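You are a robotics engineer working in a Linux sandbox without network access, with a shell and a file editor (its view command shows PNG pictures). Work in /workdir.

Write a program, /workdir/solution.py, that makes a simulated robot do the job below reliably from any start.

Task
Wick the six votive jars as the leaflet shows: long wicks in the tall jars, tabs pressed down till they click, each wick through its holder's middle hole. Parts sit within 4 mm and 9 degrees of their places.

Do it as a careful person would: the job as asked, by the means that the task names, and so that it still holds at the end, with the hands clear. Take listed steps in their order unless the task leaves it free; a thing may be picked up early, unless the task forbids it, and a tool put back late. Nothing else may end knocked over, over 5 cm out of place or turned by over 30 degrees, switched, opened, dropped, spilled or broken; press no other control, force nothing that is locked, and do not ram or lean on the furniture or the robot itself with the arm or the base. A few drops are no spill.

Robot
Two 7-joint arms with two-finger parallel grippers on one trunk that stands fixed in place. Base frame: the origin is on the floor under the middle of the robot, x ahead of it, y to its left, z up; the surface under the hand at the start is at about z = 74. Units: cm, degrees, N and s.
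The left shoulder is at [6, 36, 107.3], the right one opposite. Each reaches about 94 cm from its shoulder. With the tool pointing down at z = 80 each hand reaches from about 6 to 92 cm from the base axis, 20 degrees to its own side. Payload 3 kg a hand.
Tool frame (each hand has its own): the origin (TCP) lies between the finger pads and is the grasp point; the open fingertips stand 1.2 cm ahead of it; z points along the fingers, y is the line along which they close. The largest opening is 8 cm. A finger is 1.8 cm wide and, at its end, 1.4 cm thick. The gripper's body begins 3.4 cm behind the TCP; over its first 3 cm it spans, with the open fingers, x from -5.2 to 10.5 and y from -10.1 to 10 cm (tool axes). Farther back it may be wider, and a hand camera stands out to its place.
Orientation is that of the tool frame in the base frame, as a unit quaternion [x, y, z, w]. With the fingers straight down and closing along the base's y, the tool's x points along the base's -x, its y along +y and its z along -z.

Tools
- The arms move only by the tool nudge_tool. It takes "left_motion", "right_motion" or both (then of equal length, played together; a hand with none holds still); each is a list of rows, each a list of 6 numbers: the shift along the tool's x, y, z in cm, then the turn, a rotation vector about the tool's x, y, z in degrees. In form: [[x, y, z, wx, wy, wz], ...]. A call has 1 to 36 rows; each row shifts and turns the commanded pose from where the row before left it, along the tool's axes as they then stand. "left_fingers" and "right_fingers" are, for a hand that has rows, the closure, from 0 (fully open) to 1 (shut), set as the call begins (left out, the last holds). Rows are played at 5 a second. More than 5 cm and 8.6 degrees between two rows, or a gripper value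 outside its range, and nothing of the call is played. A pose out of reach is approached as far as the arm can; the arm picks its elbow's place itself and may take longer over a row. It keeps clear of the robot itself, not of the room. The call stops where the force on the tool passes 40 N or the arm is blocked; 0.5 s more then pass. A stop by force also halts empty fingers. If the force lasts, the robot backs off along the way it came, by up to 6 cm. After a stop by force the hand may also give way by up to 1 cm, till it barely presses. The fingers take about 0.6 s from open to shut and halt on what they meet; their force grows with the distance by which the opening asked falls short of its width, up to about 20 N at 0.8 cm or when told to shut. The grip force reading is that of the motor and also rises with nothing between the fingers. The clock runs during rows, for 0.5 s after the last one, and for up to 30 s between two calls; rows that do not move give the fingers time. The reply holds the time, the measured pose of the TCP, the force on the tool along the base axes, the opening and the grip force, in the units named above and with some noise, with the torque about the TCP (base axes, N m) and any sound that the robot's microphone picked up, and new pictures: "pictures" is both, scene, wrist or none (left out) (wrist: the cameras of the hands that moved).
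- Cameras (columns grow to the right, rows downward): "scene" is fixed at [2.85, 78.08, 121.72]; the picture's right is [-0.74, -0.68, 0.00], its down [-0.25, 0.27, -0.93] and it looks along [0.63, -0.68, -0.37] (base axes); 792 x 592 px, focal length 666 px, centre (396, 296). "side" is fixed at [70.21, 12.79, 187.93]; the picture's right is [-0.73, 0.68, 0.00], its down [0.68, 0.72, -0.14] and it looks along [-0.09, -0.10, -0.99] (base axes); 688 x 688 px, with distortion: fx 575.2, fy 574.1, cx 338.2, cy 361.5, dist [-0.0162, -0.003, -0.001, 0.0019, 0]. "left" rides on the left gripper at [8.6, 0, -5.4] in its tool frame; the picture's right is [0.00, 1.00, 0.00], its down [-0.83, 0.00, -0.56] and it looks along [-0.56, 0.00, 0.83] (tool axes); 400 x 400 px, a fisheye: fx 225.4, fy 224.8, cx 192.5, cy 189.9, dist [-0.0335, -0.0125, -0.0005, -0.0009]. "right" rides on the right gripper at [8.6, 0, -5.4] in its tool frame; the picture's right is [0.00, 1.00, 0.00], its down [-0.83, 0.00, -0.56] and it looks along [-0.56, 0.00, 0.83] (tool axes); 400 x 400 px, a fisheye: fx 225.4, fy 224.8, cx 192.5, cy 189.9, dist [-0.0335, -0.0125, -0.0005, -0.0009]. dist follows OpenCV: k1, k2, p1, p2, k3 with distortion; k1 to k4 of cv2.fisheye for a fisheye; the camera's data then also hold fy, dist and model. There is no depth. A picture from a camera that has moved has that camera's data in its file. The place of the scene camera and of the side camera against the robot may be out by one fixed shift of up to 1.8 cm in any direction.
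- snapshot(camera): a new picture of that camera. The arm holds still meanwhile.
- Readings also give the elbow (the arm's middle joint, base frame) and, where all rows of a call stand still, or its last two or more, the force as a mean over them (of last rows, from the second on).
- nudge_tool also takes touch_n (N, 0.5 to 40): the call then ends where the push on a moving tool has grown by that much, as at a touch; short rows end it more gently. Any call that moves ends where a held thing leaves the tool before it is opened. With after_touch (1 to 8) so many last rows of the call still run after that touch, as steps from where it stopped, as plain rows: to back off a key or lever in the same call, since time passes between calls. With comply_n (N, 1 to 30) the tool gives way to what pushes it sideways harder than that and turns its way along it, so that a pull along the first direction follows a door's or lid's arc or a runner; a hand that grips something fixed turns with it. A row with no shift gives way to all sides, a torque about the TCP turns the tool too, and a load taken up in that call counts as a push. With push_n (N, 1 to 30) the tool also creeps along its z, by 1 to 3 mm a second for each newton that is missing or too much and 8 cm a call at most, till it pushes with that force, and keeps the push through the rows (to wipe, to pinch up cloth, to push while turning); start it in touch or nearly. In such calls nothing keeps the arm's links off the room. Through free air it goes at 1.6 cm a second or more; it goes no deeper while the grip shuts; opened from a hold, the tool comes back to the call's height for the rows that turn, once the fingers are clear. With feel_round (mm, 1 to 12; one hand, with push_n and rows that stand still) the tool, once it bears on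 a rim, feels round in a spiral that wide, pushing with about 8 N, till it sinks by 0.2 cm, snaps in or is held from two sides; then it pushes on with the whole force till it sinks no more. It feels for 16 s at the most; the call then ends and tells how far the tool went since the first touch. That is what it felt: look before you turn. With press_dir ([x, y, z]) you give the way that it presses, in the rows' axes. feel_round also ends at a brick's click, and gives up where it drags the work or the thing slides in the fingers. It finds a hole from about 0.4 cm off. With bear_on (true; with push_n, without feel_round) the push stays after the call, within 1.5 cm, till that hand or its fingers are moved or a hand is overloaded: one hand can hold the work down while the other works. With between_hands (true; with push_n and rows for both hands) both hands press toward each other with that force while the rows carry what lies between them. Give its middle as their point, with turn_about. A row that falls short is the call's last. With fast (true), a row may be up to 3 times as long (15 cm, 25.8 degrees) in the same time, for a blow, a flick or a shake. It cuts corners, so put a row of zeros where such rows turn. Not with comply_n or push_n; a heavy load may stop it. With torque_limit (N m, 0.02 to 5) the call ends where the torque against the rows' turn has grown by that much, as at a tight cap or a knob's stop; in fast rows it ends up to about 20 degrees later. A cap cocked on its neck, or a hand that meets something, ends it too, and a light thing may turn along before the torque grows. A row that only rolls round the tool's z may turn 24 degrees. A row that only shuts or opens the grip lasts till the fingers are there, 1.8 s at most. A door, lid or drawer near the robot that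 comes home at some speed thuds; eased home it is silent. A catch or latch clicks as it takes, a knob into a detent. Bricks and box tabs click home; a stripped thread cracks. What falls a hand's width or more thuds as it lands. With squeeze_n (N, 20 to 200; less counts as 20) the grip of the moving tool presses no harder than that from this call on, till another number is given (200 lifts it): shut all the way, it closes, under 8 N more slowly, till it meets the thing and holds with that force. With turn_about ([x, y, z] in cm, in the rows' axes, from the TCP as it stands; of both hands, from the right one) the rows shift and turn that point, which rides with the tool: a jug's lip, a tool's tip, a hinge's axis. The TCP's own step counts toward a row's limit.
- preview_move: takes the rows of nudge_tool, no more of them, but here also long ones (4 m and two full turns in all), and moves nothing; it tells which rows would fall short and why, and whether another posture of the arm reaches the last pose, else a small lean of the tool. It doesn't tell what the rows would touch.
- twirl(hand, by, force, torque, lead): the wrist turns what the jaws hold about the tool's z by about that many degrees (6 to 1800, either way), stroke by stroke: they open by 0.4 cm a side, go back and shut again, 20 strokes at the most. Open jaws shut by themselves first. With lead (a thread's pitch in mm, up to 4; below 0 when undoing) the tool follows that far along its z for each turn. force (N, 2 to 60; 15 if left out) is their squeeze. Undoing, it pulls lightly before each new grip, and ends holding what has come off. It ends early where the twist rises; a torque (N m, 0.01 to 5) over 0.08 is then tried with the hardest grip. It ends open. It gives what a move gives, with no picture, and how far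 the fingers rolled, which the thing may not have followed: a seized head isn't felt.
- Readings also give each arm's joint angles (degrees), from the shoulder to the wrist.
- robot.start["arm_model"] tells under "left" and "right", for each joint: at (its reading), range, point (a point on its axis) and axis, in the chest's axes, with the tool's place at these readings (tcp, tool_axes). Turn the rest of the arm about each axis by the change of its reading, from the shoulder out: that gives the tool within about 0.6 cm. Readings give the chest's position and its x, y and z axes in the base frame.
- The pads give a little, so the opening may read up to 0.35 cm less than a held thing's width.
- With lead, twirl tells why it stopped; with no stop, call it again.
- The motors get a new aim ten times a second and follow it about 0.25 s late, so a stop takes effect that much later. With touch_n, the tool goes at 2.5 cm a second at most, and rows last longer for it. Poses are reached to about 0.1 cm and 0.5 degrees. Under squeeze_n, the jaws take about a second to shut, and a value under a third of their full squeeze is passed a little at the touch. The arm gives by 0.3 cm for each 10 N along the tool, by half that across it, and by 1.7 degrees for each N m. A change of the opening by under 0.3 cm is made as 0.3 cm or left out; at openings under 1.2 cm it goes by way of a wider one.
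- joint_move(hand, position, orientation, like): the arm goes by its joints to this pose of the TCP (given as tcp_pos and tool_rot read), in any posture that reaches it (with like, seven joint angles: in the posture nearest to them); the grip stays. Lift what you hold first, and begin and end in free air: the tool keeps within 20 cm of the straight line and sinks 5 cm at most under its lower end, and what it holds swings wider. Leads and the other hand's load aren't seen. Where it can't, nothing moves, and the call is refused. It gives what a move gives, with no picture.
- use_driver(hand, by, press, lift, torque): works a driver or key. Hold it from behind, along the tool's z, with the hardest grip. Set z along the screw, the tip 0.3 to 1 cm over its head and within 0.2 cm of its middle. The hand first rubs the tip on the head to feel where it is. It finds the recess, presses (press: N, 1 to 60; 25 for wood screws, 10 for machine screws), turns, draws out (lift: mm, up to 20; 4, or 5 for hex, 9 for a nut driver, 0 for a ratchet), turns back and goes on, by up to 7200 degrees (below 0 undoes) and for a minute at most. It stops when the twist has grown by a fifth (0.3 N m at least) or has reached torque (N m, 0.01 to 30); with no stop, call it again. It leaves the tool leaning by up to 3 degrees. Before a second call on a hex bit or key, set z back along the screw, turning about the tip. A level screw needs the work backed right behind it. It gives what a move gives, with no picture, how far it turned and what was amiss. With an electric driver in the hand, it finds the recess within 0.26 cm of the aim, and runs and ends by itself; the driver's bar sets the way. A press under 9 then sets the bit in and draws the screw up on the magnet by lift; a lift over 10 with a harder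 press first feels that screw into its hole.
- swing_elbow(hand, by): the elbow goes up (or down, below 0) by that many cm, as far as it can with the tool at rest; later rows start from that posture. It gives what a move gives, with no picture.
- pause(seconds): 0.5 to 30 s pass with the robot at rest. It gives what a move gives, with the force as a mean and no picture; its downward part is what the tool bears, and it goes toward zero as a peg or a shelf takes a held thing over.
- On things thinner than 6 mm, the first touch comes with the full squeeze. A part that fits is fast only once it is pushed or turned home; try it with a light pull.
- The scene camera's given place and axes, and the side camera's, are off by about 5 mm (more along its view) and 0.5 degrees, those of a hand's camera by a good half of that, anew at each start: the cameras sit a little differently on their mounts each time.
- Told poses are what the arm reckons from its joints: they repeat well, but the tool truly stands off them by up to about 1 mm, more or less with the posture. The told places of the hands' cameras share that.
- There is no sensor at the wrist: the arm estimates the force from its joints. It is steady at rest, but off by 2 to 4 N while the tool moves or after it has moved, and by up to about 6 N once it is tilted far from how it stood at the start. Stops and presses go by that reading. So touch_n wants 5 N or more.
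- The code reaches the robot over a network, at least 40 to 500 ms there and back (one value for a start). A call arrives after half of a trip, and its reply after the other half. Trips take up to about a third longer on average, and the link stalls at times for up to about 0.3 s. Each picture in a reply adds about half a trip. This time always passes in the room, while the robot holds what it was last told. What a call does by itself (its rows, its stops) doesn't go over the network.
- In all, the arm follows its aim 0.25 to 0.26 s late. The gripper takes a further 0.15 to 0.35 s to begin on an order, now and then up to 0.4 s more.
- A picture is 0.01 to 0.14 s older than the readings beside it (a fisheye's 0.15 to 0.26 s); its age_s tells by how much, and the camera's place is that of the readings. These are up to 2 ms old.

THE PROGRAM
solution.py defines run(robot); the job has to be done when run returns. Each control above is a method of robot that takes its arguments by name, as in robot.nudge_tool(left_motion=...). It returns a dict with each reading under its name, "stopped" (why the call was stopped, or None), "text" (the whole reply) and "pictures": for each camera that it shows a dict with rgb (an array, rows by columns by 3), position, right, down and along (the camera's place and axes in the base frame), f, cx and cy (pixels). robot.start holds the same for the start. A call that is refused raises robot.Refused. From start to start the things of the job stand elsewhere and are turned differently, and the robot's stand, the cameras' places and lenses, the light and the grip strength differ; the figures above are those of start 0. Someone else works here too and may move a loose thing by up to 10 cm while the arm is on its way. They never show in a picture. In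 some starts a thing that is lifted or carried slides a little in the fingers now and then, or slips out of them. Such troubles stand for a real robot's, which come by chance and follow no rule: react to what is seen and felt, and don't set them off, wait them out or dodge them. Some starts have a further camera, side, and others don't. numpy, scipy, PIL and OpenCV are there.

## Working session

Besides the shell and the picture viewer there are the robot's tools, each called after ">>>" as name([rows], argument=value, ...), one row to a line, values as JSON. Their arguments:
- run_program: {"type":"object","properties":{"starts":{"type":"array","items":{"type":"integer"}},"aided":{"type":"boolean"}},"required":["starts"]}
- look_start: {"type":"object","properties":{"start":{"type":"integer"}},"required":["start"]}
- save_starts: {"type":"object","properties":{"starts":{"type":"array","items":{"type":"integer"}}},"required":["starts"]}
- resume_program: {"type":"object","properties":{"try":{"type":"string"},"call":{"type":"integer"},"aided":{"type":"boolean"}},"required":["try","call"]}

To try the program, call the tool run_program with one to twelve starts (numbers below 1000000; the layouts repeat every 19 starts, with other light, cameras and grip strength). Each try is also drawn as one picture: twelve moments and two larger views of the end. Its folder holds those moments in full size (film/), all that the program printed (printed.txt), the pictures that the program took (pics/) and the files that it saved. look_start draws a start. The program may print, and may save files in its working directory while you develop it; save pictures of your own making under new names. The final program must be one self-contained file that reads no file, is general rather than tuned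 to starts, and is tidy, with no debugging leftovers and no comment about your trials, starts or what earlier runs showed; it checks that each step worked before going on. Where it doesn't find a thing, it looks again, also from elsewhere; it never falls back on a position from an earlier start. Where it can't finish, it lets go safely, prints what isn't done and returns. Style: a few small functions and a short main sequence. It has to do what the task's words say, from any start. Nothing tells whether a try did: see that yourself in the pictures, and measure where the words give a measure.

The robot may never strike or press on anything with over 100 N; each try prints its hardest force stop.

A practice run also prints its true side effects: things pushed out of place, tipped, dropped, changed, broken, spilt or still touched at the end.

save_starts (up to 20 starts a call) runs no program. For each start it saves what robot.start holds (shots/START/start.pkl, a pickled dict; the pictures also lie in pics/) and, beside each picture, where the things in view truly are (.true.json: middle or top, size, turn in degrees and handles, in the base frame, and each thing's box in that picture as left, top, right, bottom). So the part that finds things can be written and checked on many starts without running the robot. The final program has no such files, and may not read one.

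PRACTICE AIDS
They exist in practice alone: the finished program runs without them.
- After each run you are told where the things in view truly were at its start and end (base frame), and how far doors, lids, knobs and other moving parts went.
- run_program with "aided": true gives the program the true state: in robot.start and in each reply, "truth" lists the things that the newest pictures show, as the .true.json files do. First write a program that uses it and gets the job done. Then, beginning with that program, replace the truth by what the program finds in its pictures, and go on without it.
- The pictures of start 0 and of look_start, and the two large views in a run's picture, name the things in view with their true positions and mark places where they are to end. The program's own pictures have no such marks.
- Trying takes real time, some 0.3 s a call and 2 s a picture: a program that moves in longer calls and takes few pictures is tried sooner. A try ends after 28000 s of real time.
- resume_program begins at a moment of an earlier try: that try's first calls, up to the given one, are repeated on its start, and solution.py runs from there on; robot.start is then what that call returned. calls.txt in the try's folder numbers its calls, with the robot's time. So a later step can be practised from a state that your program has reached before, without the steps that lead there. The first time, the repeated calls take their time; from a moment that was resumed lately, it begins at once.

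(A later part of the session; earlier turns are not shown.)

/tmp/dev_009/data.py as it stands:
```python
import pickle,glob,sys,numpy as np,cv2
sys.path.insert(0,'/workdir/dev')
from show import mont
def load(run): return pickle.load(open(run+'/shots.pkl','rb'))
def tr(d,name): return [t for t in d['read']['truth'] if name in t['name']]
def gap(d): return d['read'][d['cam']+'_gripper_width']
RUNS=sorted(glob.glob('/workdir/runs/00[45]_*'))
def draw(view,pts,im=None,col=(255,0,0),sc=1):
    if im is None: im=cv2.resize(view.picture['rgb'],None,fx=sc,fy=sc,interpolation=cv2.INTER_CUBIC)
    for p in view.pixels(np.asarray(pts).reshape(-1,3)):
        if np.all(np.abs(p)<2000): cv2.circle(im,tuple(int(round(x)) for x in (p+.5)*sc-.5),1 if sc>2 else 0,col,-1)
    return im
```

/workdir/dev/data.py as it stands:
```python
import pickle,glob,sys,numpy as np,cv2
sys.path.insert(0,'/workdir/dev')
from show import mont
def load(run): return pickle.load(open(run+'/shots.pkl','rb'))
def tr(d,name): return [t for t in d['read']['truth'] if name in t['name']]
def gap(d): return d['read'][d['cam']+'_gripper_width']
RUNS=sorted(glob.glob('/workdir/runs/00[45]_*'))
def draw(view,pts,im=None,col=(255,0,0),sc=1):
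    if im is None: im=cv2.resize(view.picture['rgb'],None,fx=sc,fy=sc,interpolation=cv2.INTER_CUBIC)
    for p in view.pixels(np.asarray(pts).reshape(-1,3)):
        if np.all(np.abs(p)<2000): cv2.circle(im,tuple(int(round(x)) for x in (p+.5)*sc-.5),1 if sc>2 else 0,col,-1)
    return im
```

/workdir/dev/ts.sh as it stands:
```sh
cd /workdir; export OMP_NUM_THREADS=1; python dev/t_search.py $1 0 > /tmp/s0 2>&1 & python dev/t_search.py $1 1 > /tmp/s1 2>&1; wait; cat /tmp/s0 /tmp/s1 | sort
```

```bash
cd /workdir/dev; sed -i 's/t_search.py $1 /t_search.py "$1" /g' ts.sh; bash ts.sh "" | sed -E 's/ [0-9]+\+[0-9]+s//; s/ +/ /g; s/\[[^]]*\]//g' | sed -E 's/(==> [^|]*\| s[0-9.]+).*/\1/; s/(\| s[0-9.]+) [^=]*==>/\1 =>/'
```

```text
16#174 (79.7, 0) s0.73 l0 e1.1/1.1 | s0.48 => s0.66 l0 e0.2/0.1
16#210 (75.5, 108) s0.62 l107 e0.5/0.4 | s0.48 => s0.71 l107 e0.3/0.2
16#326 (75.7, 110) s0.68 l109 e0.3/0.2 | s0.55 => s0.73 l109 e0.2/0.2 | s0.45
16#402 None s0.65 l0  | s0.50 => s0.70 l0 
16#438 None s0.62 l0  | s0.41 => s0.68 l0  | s0.28
16#490 (76.5, 0) s0.81 l0 e0.1/-0.0 | s0.44 => s0.83 l0 e0.2/-0.0
19#198 (76.7, 0) s0.59 l0 e0.1/0.0 | s0.23 => s0.71 l0 e0.1/0.0 | s0.14
19#257 (75.6, 109) s0.67 l108 e0.2/0.1 | s0.48 => s0.72 l109 e0.2/0.2
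19#531 (75.7, 110) s0.67 l110 e0.2/0.0 | s0.64 => s0.67 l109 e0.3/0.1 | s0.69
19#72 (76.9, 90) s0.35 l90 e0.4/-0.0 | s0.19 => s0.38 l90 e0.2/-0.0 | s0.21
19#855 (74.5, 0) s0.69 l0 e0.1/-0.0 | s0.34 => s0.79 l0 e0.1/-0.0 | s0.37
20#164 (79.7, 0) s0.65 l0 e1.1/1.1 | s0.49 => s0.63 l0 e0.1/0.1 | s0.50
20#217 (74.4, 94) s0.62 l94 e0.2/0.0 | s0.38 => s0.67 l94 e0.1/0.0
20#239 (74.4, 94) s0.63 l94 e0.1/0.0 | s0.56 => s0.68 l94 e0.1/0.0 | s0.46
20#420 (75.7, 3) s0.73 l0 e0.3/-0.2 | s0.54 => s0.80 l0 e0.3/-0.2 | s0.53
21#161 (80.9, 0) s0.57 l0 e0.3/-0.1 | s0.46 => s0.57 l1 e0.5/0.5 | s0.42
21#231 None s0.59 l0  | s0.38 => s0.63 l0  | s0.27
21#343 (76.5, 0) s0.75 l0 e0.1/-0.0 | s0.42 => s0.81 l0 e0.1/-0.0 | s0.42
21#406 (75.7, 0) s0.78 l0 e0.3/-0.2 | s0.53 => s0.82 l0 e0.3/-0.2 | s0.53
22#300 (76.5, 0) s0.76 l0 e0.2/-0.0 | s0.43 => s0.82 l0 e0.1/-0.0 | s0.41
22#385 (76.5, 0) s0.77 l0 e0.2/-0.0 | s0.36 => s0.81 l0 e0.2/-0.0 | s0.27
23#223 None s0.61 l0  | s0.44 => s0.67 l0  | s0.44
23#260 None s0.68 l0  | s0.40 => s0.67 l0 
24#621 (75.5, 108) s0.60 l107 e0.3/0.2 | s0.51 => s0.65 l107 e0.3/0.2 | s0.36
24#794 None s0.61 l0  | s0.49 => s0.66 l0  | s0.24
24#836 (76.8, 5) s0.35 l12 e3.8/-1.1 | s0.25 => s0.32 l124 e15.7/-0.2
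24#937 (75.4, 163) s0.60 l44 e10.5/2.1 | s0.49 => s0.69 l72 e9.6/1.5 | s0.34
25#105 (77.9, 0) s0.66 l0 e0.2/0.0 | s0.21 => s0.75 l0 e0.1/0.0 | s0.22
25#166 (76.7, 0) s0.64 l0 e0.1/0.0 | s0.25 => s0.70 l0 e0.1/0.0
25#238 (79.7, 0) s0.60 l0 e1.1/1.1 | s0.46 => s0.65 l0 e0.1/0.1
25#338 (76.0, 21) s0.60 l20 e0.1/-0.0 | s0.38 => s0.53 l144 e1.0/1.0 | s0.39
26#131 (76.7, 0) s0.66 l0 e0.1/0.0 | s0.30 => s0.72 l0 e0.1/0.0 | s0.29
26#169 (76.7, 0) s0.64 l0 e0.1/0.0 | s0.27 => s0.72 l0 e0.2/0.0
26#228 (76.3, 90) s0.63 l94 e0.3/0.1 | s0.41 => s0.68 l94 e0.2/0.1 | s0.22
26#264 (80.9, 0) s0.63 l0 e0.1/0.1 | s0.50 => s0.65 l0 e0.2/-0.1 | s0.41
26#404 None s0.67 l116  | s0.41 => s0.73 l116  | s0.34
26#58 (77.9, 0) s0.67 l0 e0.2/0.0 | s0.25 => s0.78 l0 e0.2/0.0 | s0.11
27#221 (80.9, 0) s0.59 l0 e0.2/0.1 | s0.37 => s0.61 l0 e0.3/-0.1 | s0.42
27#273 None s0.64 l0  | s0.49 => s0.66 l0 
27#329 None s0.65 l94  | s0.38 => s0.69 l94  | s0.25
27#474 (74.5, 180) s0.67 l172 e0.3/0.1 | s0.45 => s0.71 l172 e0.3/0.2 | s0.51
27#514 (75.6, 2) s0.78 l0 e0.2/-0.1 | s0.54 => s0.82 l0 e0.2/-0.1 | s0.82
27#558 (74.5, 0) s0.72 l0 e0.1/-0.0 | s0.41 => s0.75 l0 e0.1/-0.0 | s0.31
27#93 (77.9, 0) s0.62 l0 e0.1/0.0 | s0.20 => s0.75 l0 e0.2/0.0 | s0.25
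28#214 (80.9, 0) s0.62 l0 e0.2/-0.1 | s0.52 => s0.59 l0 e0.2/-0.1 | s0.66
28#296 None s0.61 l0  | s0.49 => s0.64 l0  | s0.46
28#454 (75.7, 0) s0.76 l0 e0.3/-0.2 | s0.55 => s0.81 l0 e0.3/-0.2 | s0.51
28#91 (78.7, 25) s0.57 l24 e0.2/-0.2 | s0.26 => s0.69 l25 e0.2/0.1 | s0.40
30#159 (76.7, 0) s0.64 l0 e0.1/0.0 | s0.15 => s0.71 l0 e0.1/0.0 | s0.21
30#199 (74.4, 94) s0.59 l94 e0.1/0.0 | s0.58 => s0.64 l94 e0.1/0.0 | s0.64
30#252 (74.4, 94) s0.57 l94 e1.0/0.0 | s0.53 => s0.64 l94 e0.1/0.0 | s0.64
30#308 (79.7, 0) s0.59 l0 e1.3/1.3 | s0.43 => s0.58 l0 e0.1/0.1 | s0.34
30#376 None s0.59 l94  | s0.39 => s0.66 l94  | s0.22
30#628 (76.0, 20) s0.46 l147 e1.3/1.1 | s0.44 => s0.55 l137 e1.3/1.2 | s0.48
30#88 (77.9, 0) s0.68 l0 e0.1/0.0 | s0.14 => s0.77 l0 e0.1/0.0 | s0.24
```

```bash
cd /workdir/dev && wc -l p1.py p2.py p3.py harness.py && cat p1.py
```

```text
  468 p1.py
  521 p2.py
  473 p3.py
  124 harness.py
 1586 total
"""Wick six votive jars: jars into the board, wicks into the jars, holders over the wicks.

Units are cm and degrees in the base frame. A tool pose is [x, y, z, yaw, tilt]: the fingers close along a
level line, and a positive tilt points them toward the yaw's heading, which lowers the hand camera.
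"""
from contextlib import suppress
from copy import copy
from dataclasses import dataclass, field, replace
from functools import lru_cache
from itertools import groupby, islice, product

import cv2
import numpy as np
from scipy.ndimage import maximum_filter1d
from scipy.optimize import least_squares
from scipy.spatial.transform import Rotation

TABLE = 74.0
BOARD_TOP, POCKET_FLOOR, POCKET_RADIUS = TABLE + 2.2, TABLE + 1.0, 3.03
STRIP_TOP, STRIP_FLOOR, RACK_TOP = TABLE + 2.0, TABLE + 1.0, TABLE + 2.9
JAR_RADIUS, JAR_FLOOR, HOLDER_RISE = 2.9, 0.7, 0.9
LENGTH = {"tall jar": 7.8, "short jar": 5.4, "long wick": 9.5, "short wick": 7.1, "end of wick": 3.0}
SLAB = {"board": (30.0, 20.0, BOARD_TOP), "strip": (25.0, 4.4, STRIP_TOP), "rack": (26.4, 9.6, TABLE + 2.0)}
CAMERA_PLACE = np.array([8.6, 0, -5.4])
CAMERA_AXES = np.array([[0, 1, 0], [-0.827, 0, -0.562], [-0.562, 0, 0.827]])
GRIPPER_PATCH = np.s_[372:395, 140:260]
AMBER, PALE = np.float32([2.0, -2.0, 0]), np.float32([0.3, 0.2, 0.8])
EX, EY, UP = np.eye(3)
RANDOM = np.random.default_rng(0)


class Setback(Exception):
    """A step went wrong, and may be tried again."""


class Miss(Setback):
    """A pose wasn't reached, or was of no use."""


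class Unfinished(Exception):
    """A step can't be done."""


# ---------------------------------------------------------------- geometry

def wrap(angle, period=360):
    return (angle + period / 2) % period - period / 2


def heading(vector):
    return np.degrees(np.arctan2(vector[1], vector[0]))


def level(yaw):
    return np.array([np.cos(np.radians(yaw)), np.sin(np.radians(yaw)), 0.0])


def turned(yaw, pitch=0.0):
    """Axes turned to a heading, with their x raised by the pitch."""
    return Rotation.from_euler("ZY", np.stack(np.broadcast_arrays(yaw, -pitch), -1), degrees=True).as_matrix()


def tool_axes(yaw, tilt):
    return turned(yaw, tilt) @ np.diag([-1.0, 1.0, -1.0])


def apart(a, b):
    """Level distance between points."""
    return np.linalg.norm(np.asarray(a)[..., :2] - np.asarray(b)[..., :2], axis=-1)


def unit(vector):
    return vector / np.linalg.norm(vector, axis=-1, keepdims=True)


def at_height(point, z):
    return np.array([point[0], point[1], z])


def lattice(xs, ys, zs):
    return np.array(list(product(xs, ys, zs)), float)


def span(low, high, step=1.0):
    return np.linspace(low, high, int(np.ceil(abs(high - low) / step)) + 1)


@dataclass(frozen=True, eq=False)
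class Thing:
    """A part's pose. The origin is at its top (rim, tip or plate) and its z points up when it stands upright."""
    kind: str
    pos: np.ndarray
    axes: np.ndarray
    score: float = 0.0
    stray: bool = False

    def point(self, local):
        return self.pos + np.asarray(local, float) @ self.axes.T

    def shifted(self, shift):
        return replace(self, pos=self.pos + shift)

    @property
    def yaw(self):
        return heading(self.axes[:, 0])

    @property
    def lean(self):
        return np.degrees(np.arccos(np.clip(self.axes[2, 2], -1, 1)))


# ---------------------------------------------------------------- pictures

class View:
    """A hand-camera picture in log colour, balanced on the white gripper, which is then blanked out."""

    def __init__(self, picture, mount, gap):
        self.picture, self.mount = picture, mount
        self.told = np.array([picture["right"], picture["down"], picture["along"]], float)
        colour = np.log(picture["rgb"].astype(np.float32) + 20)
        colour -= np.median(colour[GRIPPER_PATCH], axis=(0, 1))
        blank = np.where(self.hidden(gap), np.nan, 0).astype(np.float32)[..., None]
        self.layers = {blur: cv2.GaussianBlur(colour, (0, 0), 0.7 * blur) + blank for blur in (1, 2, 4)}

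    @property
    def axes(self):
        return Rotation.from_rotvec(self.mount[3:]).as_matrix() @ self.told

    @property
    def eye(self):
        return self.picture["position"] + self.mount[:3] @ self.told

    def lens(self, rays):
        """Pixels of rays given in the camera's axes."""
        picture = self.picture
        off_axis = np.hypot(rays[..., 0], rays[..., 1]) + 1e-9
        angle = np.arctan2(off_axis, rays[..., 2])
        k1, k2, k3, k4 = map(float, picture["dist"])
        square = np.minimum(angle, 1.2) ** 2
        scale = angle * (1 + square * (k1 + square * (k2 + square * (k3 + square * k4)))) / off_axis
        return np.stack([rays[..., 0] * scale * float(picture["f"]) + float(picture["cx"]),
                         rays[..., 1] * scale * float(picture["fy"]) + float(picture["cy"])], -1)

    def hidden(self, gap):
        """Pixels that show the gripper or lie outside the lens circle."""
        solids = [lattice((-3, 2.6), (y, y + 1), (-9, -3.0)) for y in range(-12, 12)]
        for side in (1, -1):
            solids.append(lattice((-1.1, 1.2), side * (gap / 2 + np.array([0.0, 1.7])), (-0.9, 1.4)))
            solids.append(np.vstack([lattice((-1.2, 1.3), side * (gap / 2 + np.array([0.6, 1.9])), [-0.6]),
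                                     lattice((-1.3, 1.5), side * (gap / 2 + np.array([1.0, 3.2])), (-2.0, -3.4))]))
        mask = np.ones(self.picture["rgb"].shape[:2], np.uint8)
        cv2.circle(mask, (round(self.picture["cx"]), round(self.picture["cy"])), int(0.96 * self.picture["f"]), 0, -1)
        for solid in solids:
            pixels = self.lens((solid - CAMERA_PLACE) @ CAMERA_AXES.T).round().astype(np.int32)
            cv2.fillConvexPoly(mask, cv2.convexHull(pixels), 1)
        return mask > 0

    def without(self, solids):
        """The same view with some convex solids, each given by its corners, blanked out."""
        mask = np.zeros(self.picture["rgb"].shape[:2], np.uint8)
        for corners in solids:
            cv2.fillConvexPoly(mask, cv2.convexHull(self.pixels(corners).round().astype(np.int32)), 1)
        view = copy(self)
        view.layers = {blur: np.where(mask[..., None], np.nan, layer) for blur, layer in self.layers.items()}
        return view

    def pixels(self, points, precision=np.float32):
        return self.lens((points - self.eye).astype(precision) @ self.axes.T.astype(precision))

    def read(self, pixels, blur=1):
        grid = pixels.reshape(len(pixels), -1, 2).astype(np.float32)
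        colours = cv2.remap(self.layers[blur], grid, None, cv2.INTER_LINEAR, borderValue=(np.nan,) * 3)
        return colours.reshape(*pixels.shape[:-1], 3)

    def colours(self, points, blur=1):
        return self.read(self.pixels(points), blur)

    def across(self, points, tangents, half_width, blur):
        """Colours on a curve and just to either side of it."""
        middle = self.pixels(points)
        normal = (self.pixels(points + 0.2 * tangents) - middle)[..., ::-1] * np.float32([1, -1])
        reach = half_width * self.picture["f"] / np.linalg.norm(points - self.eye, axis=-1) + 0.7 + 0.9 * blur
        normal *= (reach / (np.linalg.norm(normal, axis=-1) + 1e-6))[..., None]
        return [self.read(middle + side * normal, blur) for side in (0, 1, -1)]

    def line(self, points, tangents, half_width, tint, blur):
        """From 0 to 1, how clearly a thin line runs through each point that has more of a tint than both sides."""
        middle, left, right = (colours @ tint for colours in self.across(points, tangents, half_width, blur))
        return soft(np.sqrt(np.maximum(middle - left, 0) * np.maximum(middle - right, 0)))

    def edge(self, points, tangents, blur):
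        """From 0 to 1, how clearly the colour steps across each point."""
        _, left, right = self.across(points, tangents, 0.0, blur)
        return soft(np.linalg.norm(left - right, axis=-1) / 2)


def soft(contrast):
    return contrast / (np.abs(contrast) + 0.15)


def warmth(colours):
    """Red over green: below zero on the teal table, near zero on metal and paper, above it on wood and amber."""
    return colours[..., 0] - colours[..., 1]


def yellowness(colours):
    return colours[..., 1] - colours[..., 2]


def greyness(colours):
    """From 1 on bare metal to about -1 on anything coloured or black."""
    darkness = np.maximum(-0.45 - colours[..., 1], 0) / 2
    return 1 - np.minimum((np.hypot(warmth(colours), yellowness(colours) + 0.05) + darkness) / 0.14, 1.4) ** 2


def seen_mean(samples, doubt=0.1):
    """Mean along the last axis over the samples in sight; it shrinks where few are."""
    seen = np.isfinite(samples)
    return np.where(seen, samples, 0).sum(-1) / ((1 - doubt) * seen.sum(-1) + doubt * samples.shape[-1])


# ---------------------------------------------------------------- shapes

def ring(radius, count, centre=(0, 0, 0)):
    """Points and tangents of a level circle."""
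    angles = np.linspace(0, 2 * np.pi, count, endpoint=False)
    out = np.c_[np.cos(angles), np.sin(angles), np.zeros(count)]
    return np.stack([centre + radius * out, np.cross(UP, out)])


def stroke(start, end, count):
    """Points and tangents of a straight line."""
    start, end = np.array(start, float), np.array(end, float)
    points = start + (np.arange(count)[:, None] + 0.5) / count * (end - start)
    return np.stack([points, np.tile((end - start) / np.linalg.norm(end - start), (count, 1))])


def outline(length, width, step):
    corners = np.array([[1, 1, 0], [-1, 1, 0], [-1, -1, 0], [1, -1, 0]]) * [length / 2, width / 2, 0]
    return np.hstack([stroke(a, b, int(np.ceil(np.linalg.norm(a - b) / step)))
                      for a, b in zip(corners, np.roll(corners, 1, 0))])


def placed(shape, pos, axes):
    """A shape's points and tangents at each of many poses."""
    axes = np.swapaxes(axes, -1, -2).astype(np.float32)
    points, tangents = shape.astype(np.float32)
    return pos[:, None].astype(np.float32) + points @ axes, tangents @ axes


def holder_side(side):
    """One long edge of a holder: narrow at the waist, stepping down toward both ends."""
    x = np.r_[np.linspace(-2.8, 2.8, 13), -4.2, -3.75, -3.25, 3.25, 3.75, 4.2]
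    points = np.c_[x, side * np.minimum(0.73 + 0.036 * x ** 2, 1.2), -0.27 * np.maximum(np.ceil(2 * abs(x) - 6), 0)]
    return np.stack([points, np.c_[np.ones_like(x), side * 0.072 * x * (abs(x) < 3.5), 0 * x]])


POCKETS = lattice((-10, 0, 10), (-5, 5), [0])
STRIP_HOLES = lattice(4.0 * (np.arange(6) - 2.5), [0], [0])
RACK_SLOTS = lattice(4.3 * (np.arange(6) - 2.5), [0], [RACK_TOP - SLAB["rack"][2]])
HOLDER_HOLES = lattice((-1.78, 0, 1.78), [0], [0])
RIM, TAB = ring(2.71, 32, (0, 0, -0.03)), ring(0.67, 10, (0, 0, 0.05))
BOARD_EDGES = np.hstack([outline(30, 20, 2.5)] + [ring(POCKET_RADIUS, 14, centre) for centre in POCKETS])
STRIP_EDGES = np.hstack([outline(25, 4.4, 2.5)] + [ring(0.85, 8, centre) for centre in STRIP_HOLES])
HOLDER_EDGES = np.hstack([holder_side(1), holder_side(-1)]
                         + [stroke((x, -1, -0.8), (x, 1, -0.8), 4) for x in (-4.45, 4.45)]
                         + [ring(radius, 8, centre) for centre, radius in zip(HOLDER_HOLES, (0.17, 0.32, 0.17))])
HOLDER_PIECES = [np.vstack([lattice([0], (-0.8, 0.8), [0]), lattice([2.8 * end], (-1.1, 1.1), [0]),
                            lattice([4.5 * end], (-1.3, 1.3), [-0.8])]) for end in (1, -1)]
HOLDER_PLATE = np.hstack([stroke((-4, y, -0.1), (4, y, -0.1), 8) for y in (-0.45, 0.45)])


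def match_board(view, kind, pos, axes, blur):
    return view.edge(*placed(BOARD_EDGES, pos, axes), blur)


def match_strip(view, kind, pos, axes, blur):
    return view.edge(*placed(STRIP_EDGES, pos, axes), blur)


def match_holder(view, kind, pos, axes, blur):
    """Grey metal within the holder's outline."""
    plate = view.colours(placed(HOLDER_PLATE, pos, axes)[0], blur)
    return np.hstack([view.edge(*placed(HOLDER_EDGES, pos, axes), blur), greyness(plate)])


def match_rack(view, kind, pos, axes, blur):
    across = turned(90)
    return np.hstack([match_holder(view, kind, pos + axes @ slot, axes @ across, blur) for slot in RACK_SLOTS])


def match_jar(view, kind, pos, axes, blur):
    """The rim, and for a jar that is not upright also the outline of its wall."""
    rim = view.line(*placed(RIM, pos, axes), 0.13, AMBER if kind == "tall jar" else PALE, blur)
    if axes[0, 2, 2] > 0.8:
        return rim
    along = axes[:, None, :, 2]
    sight = view.eye - pos[:, None]
    sight -= along * (sight * along).sum(-1, keepdims=True)
    ratio = np.minimum(JAR_RADIUS / np.linalg.norm(sight, axis=-1, keepdims=True), 1)
    toward, beside = unit(sight), np.cross(along, unit(sight))
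    depths = np.linspace(0.1, 0.9, 8)[:, None] * LENGTH[kind]
    angles = np.arccos(ratio) * np.linspace(-0.85, 0.85, 8)[:, None]
    curves = [(JAR_RADIUS * (ratio * toward + side * np.sqrt(1 - ratio ** 2) * beside) - depths * along, along)
              for side in (1, -1)]
    curves += [(JAR_RADIUS * (np.cos(angles) * toward + np.sin(angles) * beside) - depth * along,
                np.cos(angles) * beside - np.sin(angles) * toward) for depth in (0, LENGTH[kind])]
    return np.hstack([rim] + [view.edge(pos[:, None] + points, tangents, blur) for points, tangents in curves])


def match_wick(view, kind, pos, axes, blur):
    """A pale rod that ends at the tip, with a tab at its foot."""
    rod = np.hstack([stroke((0, 0, -0.1), (0, 0, 1 - LENGTH[kind]), 16), stroke((0, 0, 0.2), (0, 0, -0.3), 4),
                     stroke((0, 0, 0.2), (0, 0, 0.7), 4)])
    found = view.line(*placed(rod, pos, axes), 0.14, PALE, blur) * np.r_[np.full(20, 1.2), np.full(4, -1.2)]
    if kind == "end of wick":
        return found
    return np.hstack([found, view.edge(*placed(TAB, pos - LENGTH[kind] * axes[:, :, 2], axes), blur)])


def match_tab(view, kind, pos, axes, blur):
    face = view.colours(placed(ring(0.35, 10), pos, axes)[0], blur)
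    return np.hstack([view.edge(*placed(TAB, pos, axes), blur), greyness(face) / 2])


MATCH = {"board": match_board, "strip": match_strip, "rack": match_rack, "holder": match_holder,
         "jar": match_jar, "wick": match_wick, "tab": match_tab}
CLEARLY = {"board": 0.3, "strip": 0.4, "rack": 0.4, "holder": 0.3, "jar": 0.17, "wick": 0.4, "tab": 0.25}
SURELY = {"holder": 0.45, "jar": 0.35, "wick": 0.45}
CLOSELY = (0.3, 0.3, 0), (0, 0, 1)


def family(kind):
    return kind.split()[-1]


def scores(views, kind, pos, axes, blur=1):
    """How well a kind of thing, at each of many poses, matches the views."""
    match = MATCH[family(kind)]
    return np.concatenate([
        seen_mean(np.hstack([match(view, kind, pos[i:i + 4000], axes[i:i + 4000], blur) for view in views]))
        for i in range(0, len(pos), 4000)])


def fit(views, thing, shift, turn=(0, 0, 0), frame=np.eye(3), pivot=(0, 0, 0), blurs=(2, 2, 2, 1, 1, 1, 1, 1, 1)):
    """The best matching pose near the given one, by a shrinking random search along and about the frame's axes."""
    spread = np.r_[shift, np.radians(turn)]
    free = spread > 0
    mean, cover = np.zeros(free.sum()), np.eye(free.sum())
    for blur in blurs:
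        draws = np.vstack([mean, RANDOM.multivariate_normal(mean, cover, 60 * free.sum())])
        steps = np.zeros((len(draws), 6))
        steps[:, free] = draws * spread[free]
        axes = Rotation.from_rotvec(steps[:, 3:] @ frame.T).as_matrix() @ thing.axes
        pos = thing.point(pivot) + steps[:, :3] @ frame.T - axes @ np.asarray(pivot, float)
        found = scores(views, thing.kind, pos, axes, blur)
        best = np.argsort(0.002 * (draws ** 2).sum(1) - found)[:5 * free.sum() + 3]
        mean = np.average(draws[best], axis=0, weights=1 / np.arange(1, len(best) + 1))
        cover = 0.9 * (draws[best] - mean).T @ (draws[best] - mean) / len(best) + 0.1 * cover
    return replace(thing, pos=pos[best[0]], axes=axes[best[0]], score=found[best[0]])


# ---------------------------------------------------------------- finding things on the table

CELL = 0.5
FIELD = np.stack(np.meshgrid(np.arange(20, 110, CELL), np.arange(-62, 102, CELL), [0.0], indexing="ij"), -1)[:, :, 0]


def plan_view(views, z):
    """The table from straight above, as far as things lie at height z."""
    total, weights = 0, 1e-12
    for view in views:
        colours = view.colours(FIELD + z * UP)
        weight = np.isfinite(colours[..., :1]) * np.linalg.norm(FIELD + z * UP - view.eye, axis=-1)[..., None] ** -6.0
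        total, weights = total + np.nan_to_num(colours) * weight * 1e9, weights + weight * 1e9
    return np.where(weights > 1e-11, total / weights, np.nan)


def materials(views, z):
    """Masks of what the plan view shows."""
    colours = plan_view(views, z)
    table = (warmth(colours) < -0.13) & (yellowness(colours) < 0.15)
    light = colours[..., 1] - np.median(colours[table][:, 1])
    wood = (warmth(colours) + yellowness(colours) > 0.28) & (light > -0.45)
    grey = np.isfinite(light) & ~table & ~wood
    top = np.zeros(table.shape, np.uint8)
    cells = cv2.findNonZero(cv2.morphologyEx(table.astype(np.uint8), cv2.MORPH_OPEN, np.ones((7, 7), np.uint8)))
    top = cv2.fillConvexPoly(top, cv2.convexHull(cells), 1) > 0
    return {"table": table, "top": top, "wood": wood & top, "grey": grey & top,
            "dark": grey & top & (light < -0.4), "pale": grey & (light > -0.2)}


def best_rectangle(inside, around, size, yaws, open_back=False):
    """The rectangle that best covers one mask with the other in a band round it: (score, place, yaw)."""
    reach = int((np.hypot(*size) / 2 + 3) / CELL)
    offsets = np.moveaxis(np.mgrid[-reach:reach + 1, -reach:reach + 1], 0, -1) * CELL
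    best = []
    for yaw in yaws:
        local = offsets @ turned(yaw)[:2, :2]
        outside = (np.abs(local) - np.array(size) / 2).max(-1)
        core, band = outside < 0, (outside > 0.5) & (outside < 2.5) & ~(open_back & (local[..., 0] > 0))
        score = sum(cv2.filter2D(mask.astype(np.float32), -1, part / part.sum(), borderType=cv2.BORDER_CONSTANT)
                    for mask, part in ((inside, core), (around, band)))
        cell = np.unravel_index(score.argmax(), score.shape)
        best.append((score[cell] / 2, FIELD[cell], yaw))
    return max(best, key=lambda entry: entry[0])


def covered(thing, margin):
    """The cells of the plan view that a board, strip or rack takes up."""
    local = (FIELD - thing.pos) @ thing.axes
    return (np.abs(local[..., :2]) < np.array(SLAB[thing.kind][:2]) / 2 + margin).all(-1)


def find_slab(views, kind, inside, around):
    """The likeliest places by colour are tried until one also has the right shape."""
    *size, top = SLAB[kind]
    for _ in range(4):
        _, place, yaw = best_rectangle(inside, around, size, range(0, 180, 4))
        slab = fit(views, Thing(kind, place + top * UP, turned(yaw)), (0.5, 0.5, 0), (0, 0, 2))
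        if slab.score > 0.4:
            return slab
        inside = inside * ~covered(slab, 4)
    return None


def find_leaflet(views):
    """The leaflet, placed by its foot edge, from which it leans back."""
    seen = materials(views, TABLE)
    score, place, yaw = best_rectangle(seen["pale"], seen["table"] | seen["wood"], (8, 43), range(-40, 41, 3), True)
    return Thing("leaflet", place - 4 * level(yaw) + TABLE * UP + turned(yaw, 60) @ [15.4, 0, 0], turned(yaw, 60), score)


def peaks(places, values, distance, floor):
    """Indices of the best values over a floor that keep a distance from better ones."""
    chosen = []
    for index in np.argsort(-values)[:np.count_nonzero(values > floor)]:
        if all(np.linalg.norm(places[index] - places[other]) > distance for other in chosen):
            chosen.append(index)
    return chosen


def holder_in_slot(rack, slot):
    return Thing("holder", rack.point(slot), rack.axes @ turned(90))


def calibrate(views, rack):
    """Corrects a hand camera's mount, which the views share, until they all agree on where the holders lie."""
    mount, sightings = views[0].mount, []
    for view in views:
        near = fit([view], rack, (0.4, 0.4, 0), (0, 0, 1))
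        for slot in RACK_SLOTS:
            holder = fit([view], holder_in_slot(near, slot), (0.12, 0.12, 0), (0, 0, 1.5))
            if holder.score > 0.45 and unit(view.eye - holder.pos)[2] > 0.6:
                sightings.append((view, slot, view.pixels(holder.point(HOLDER_HOLES))))

    def moved_rack(values):
        return Thing("rack", rack.pos + [values[6], values[7], 0], turned(rack.yaw + values[8]))

    def misfit(values):
        mount[:] = values[:6]
        errors = [view.pixels(holder_in_slot(moved_rack(values), slot).point(HOLDER_HOLES), float) - pixels
                  for view, slot, pixels in sightings]
        return np.r_[np.ravel(errors), values[:3] / 0.4, values[3:6] / 0.008]

    solved = least_squares(misfit, np.r_[mount, 0, 0, 0], loss="soft_l1")
    errors = misfit(solved.x)
    return len(sightings) >= 10 and np.median(np.abs(errors[:-6])) < 0.6
```

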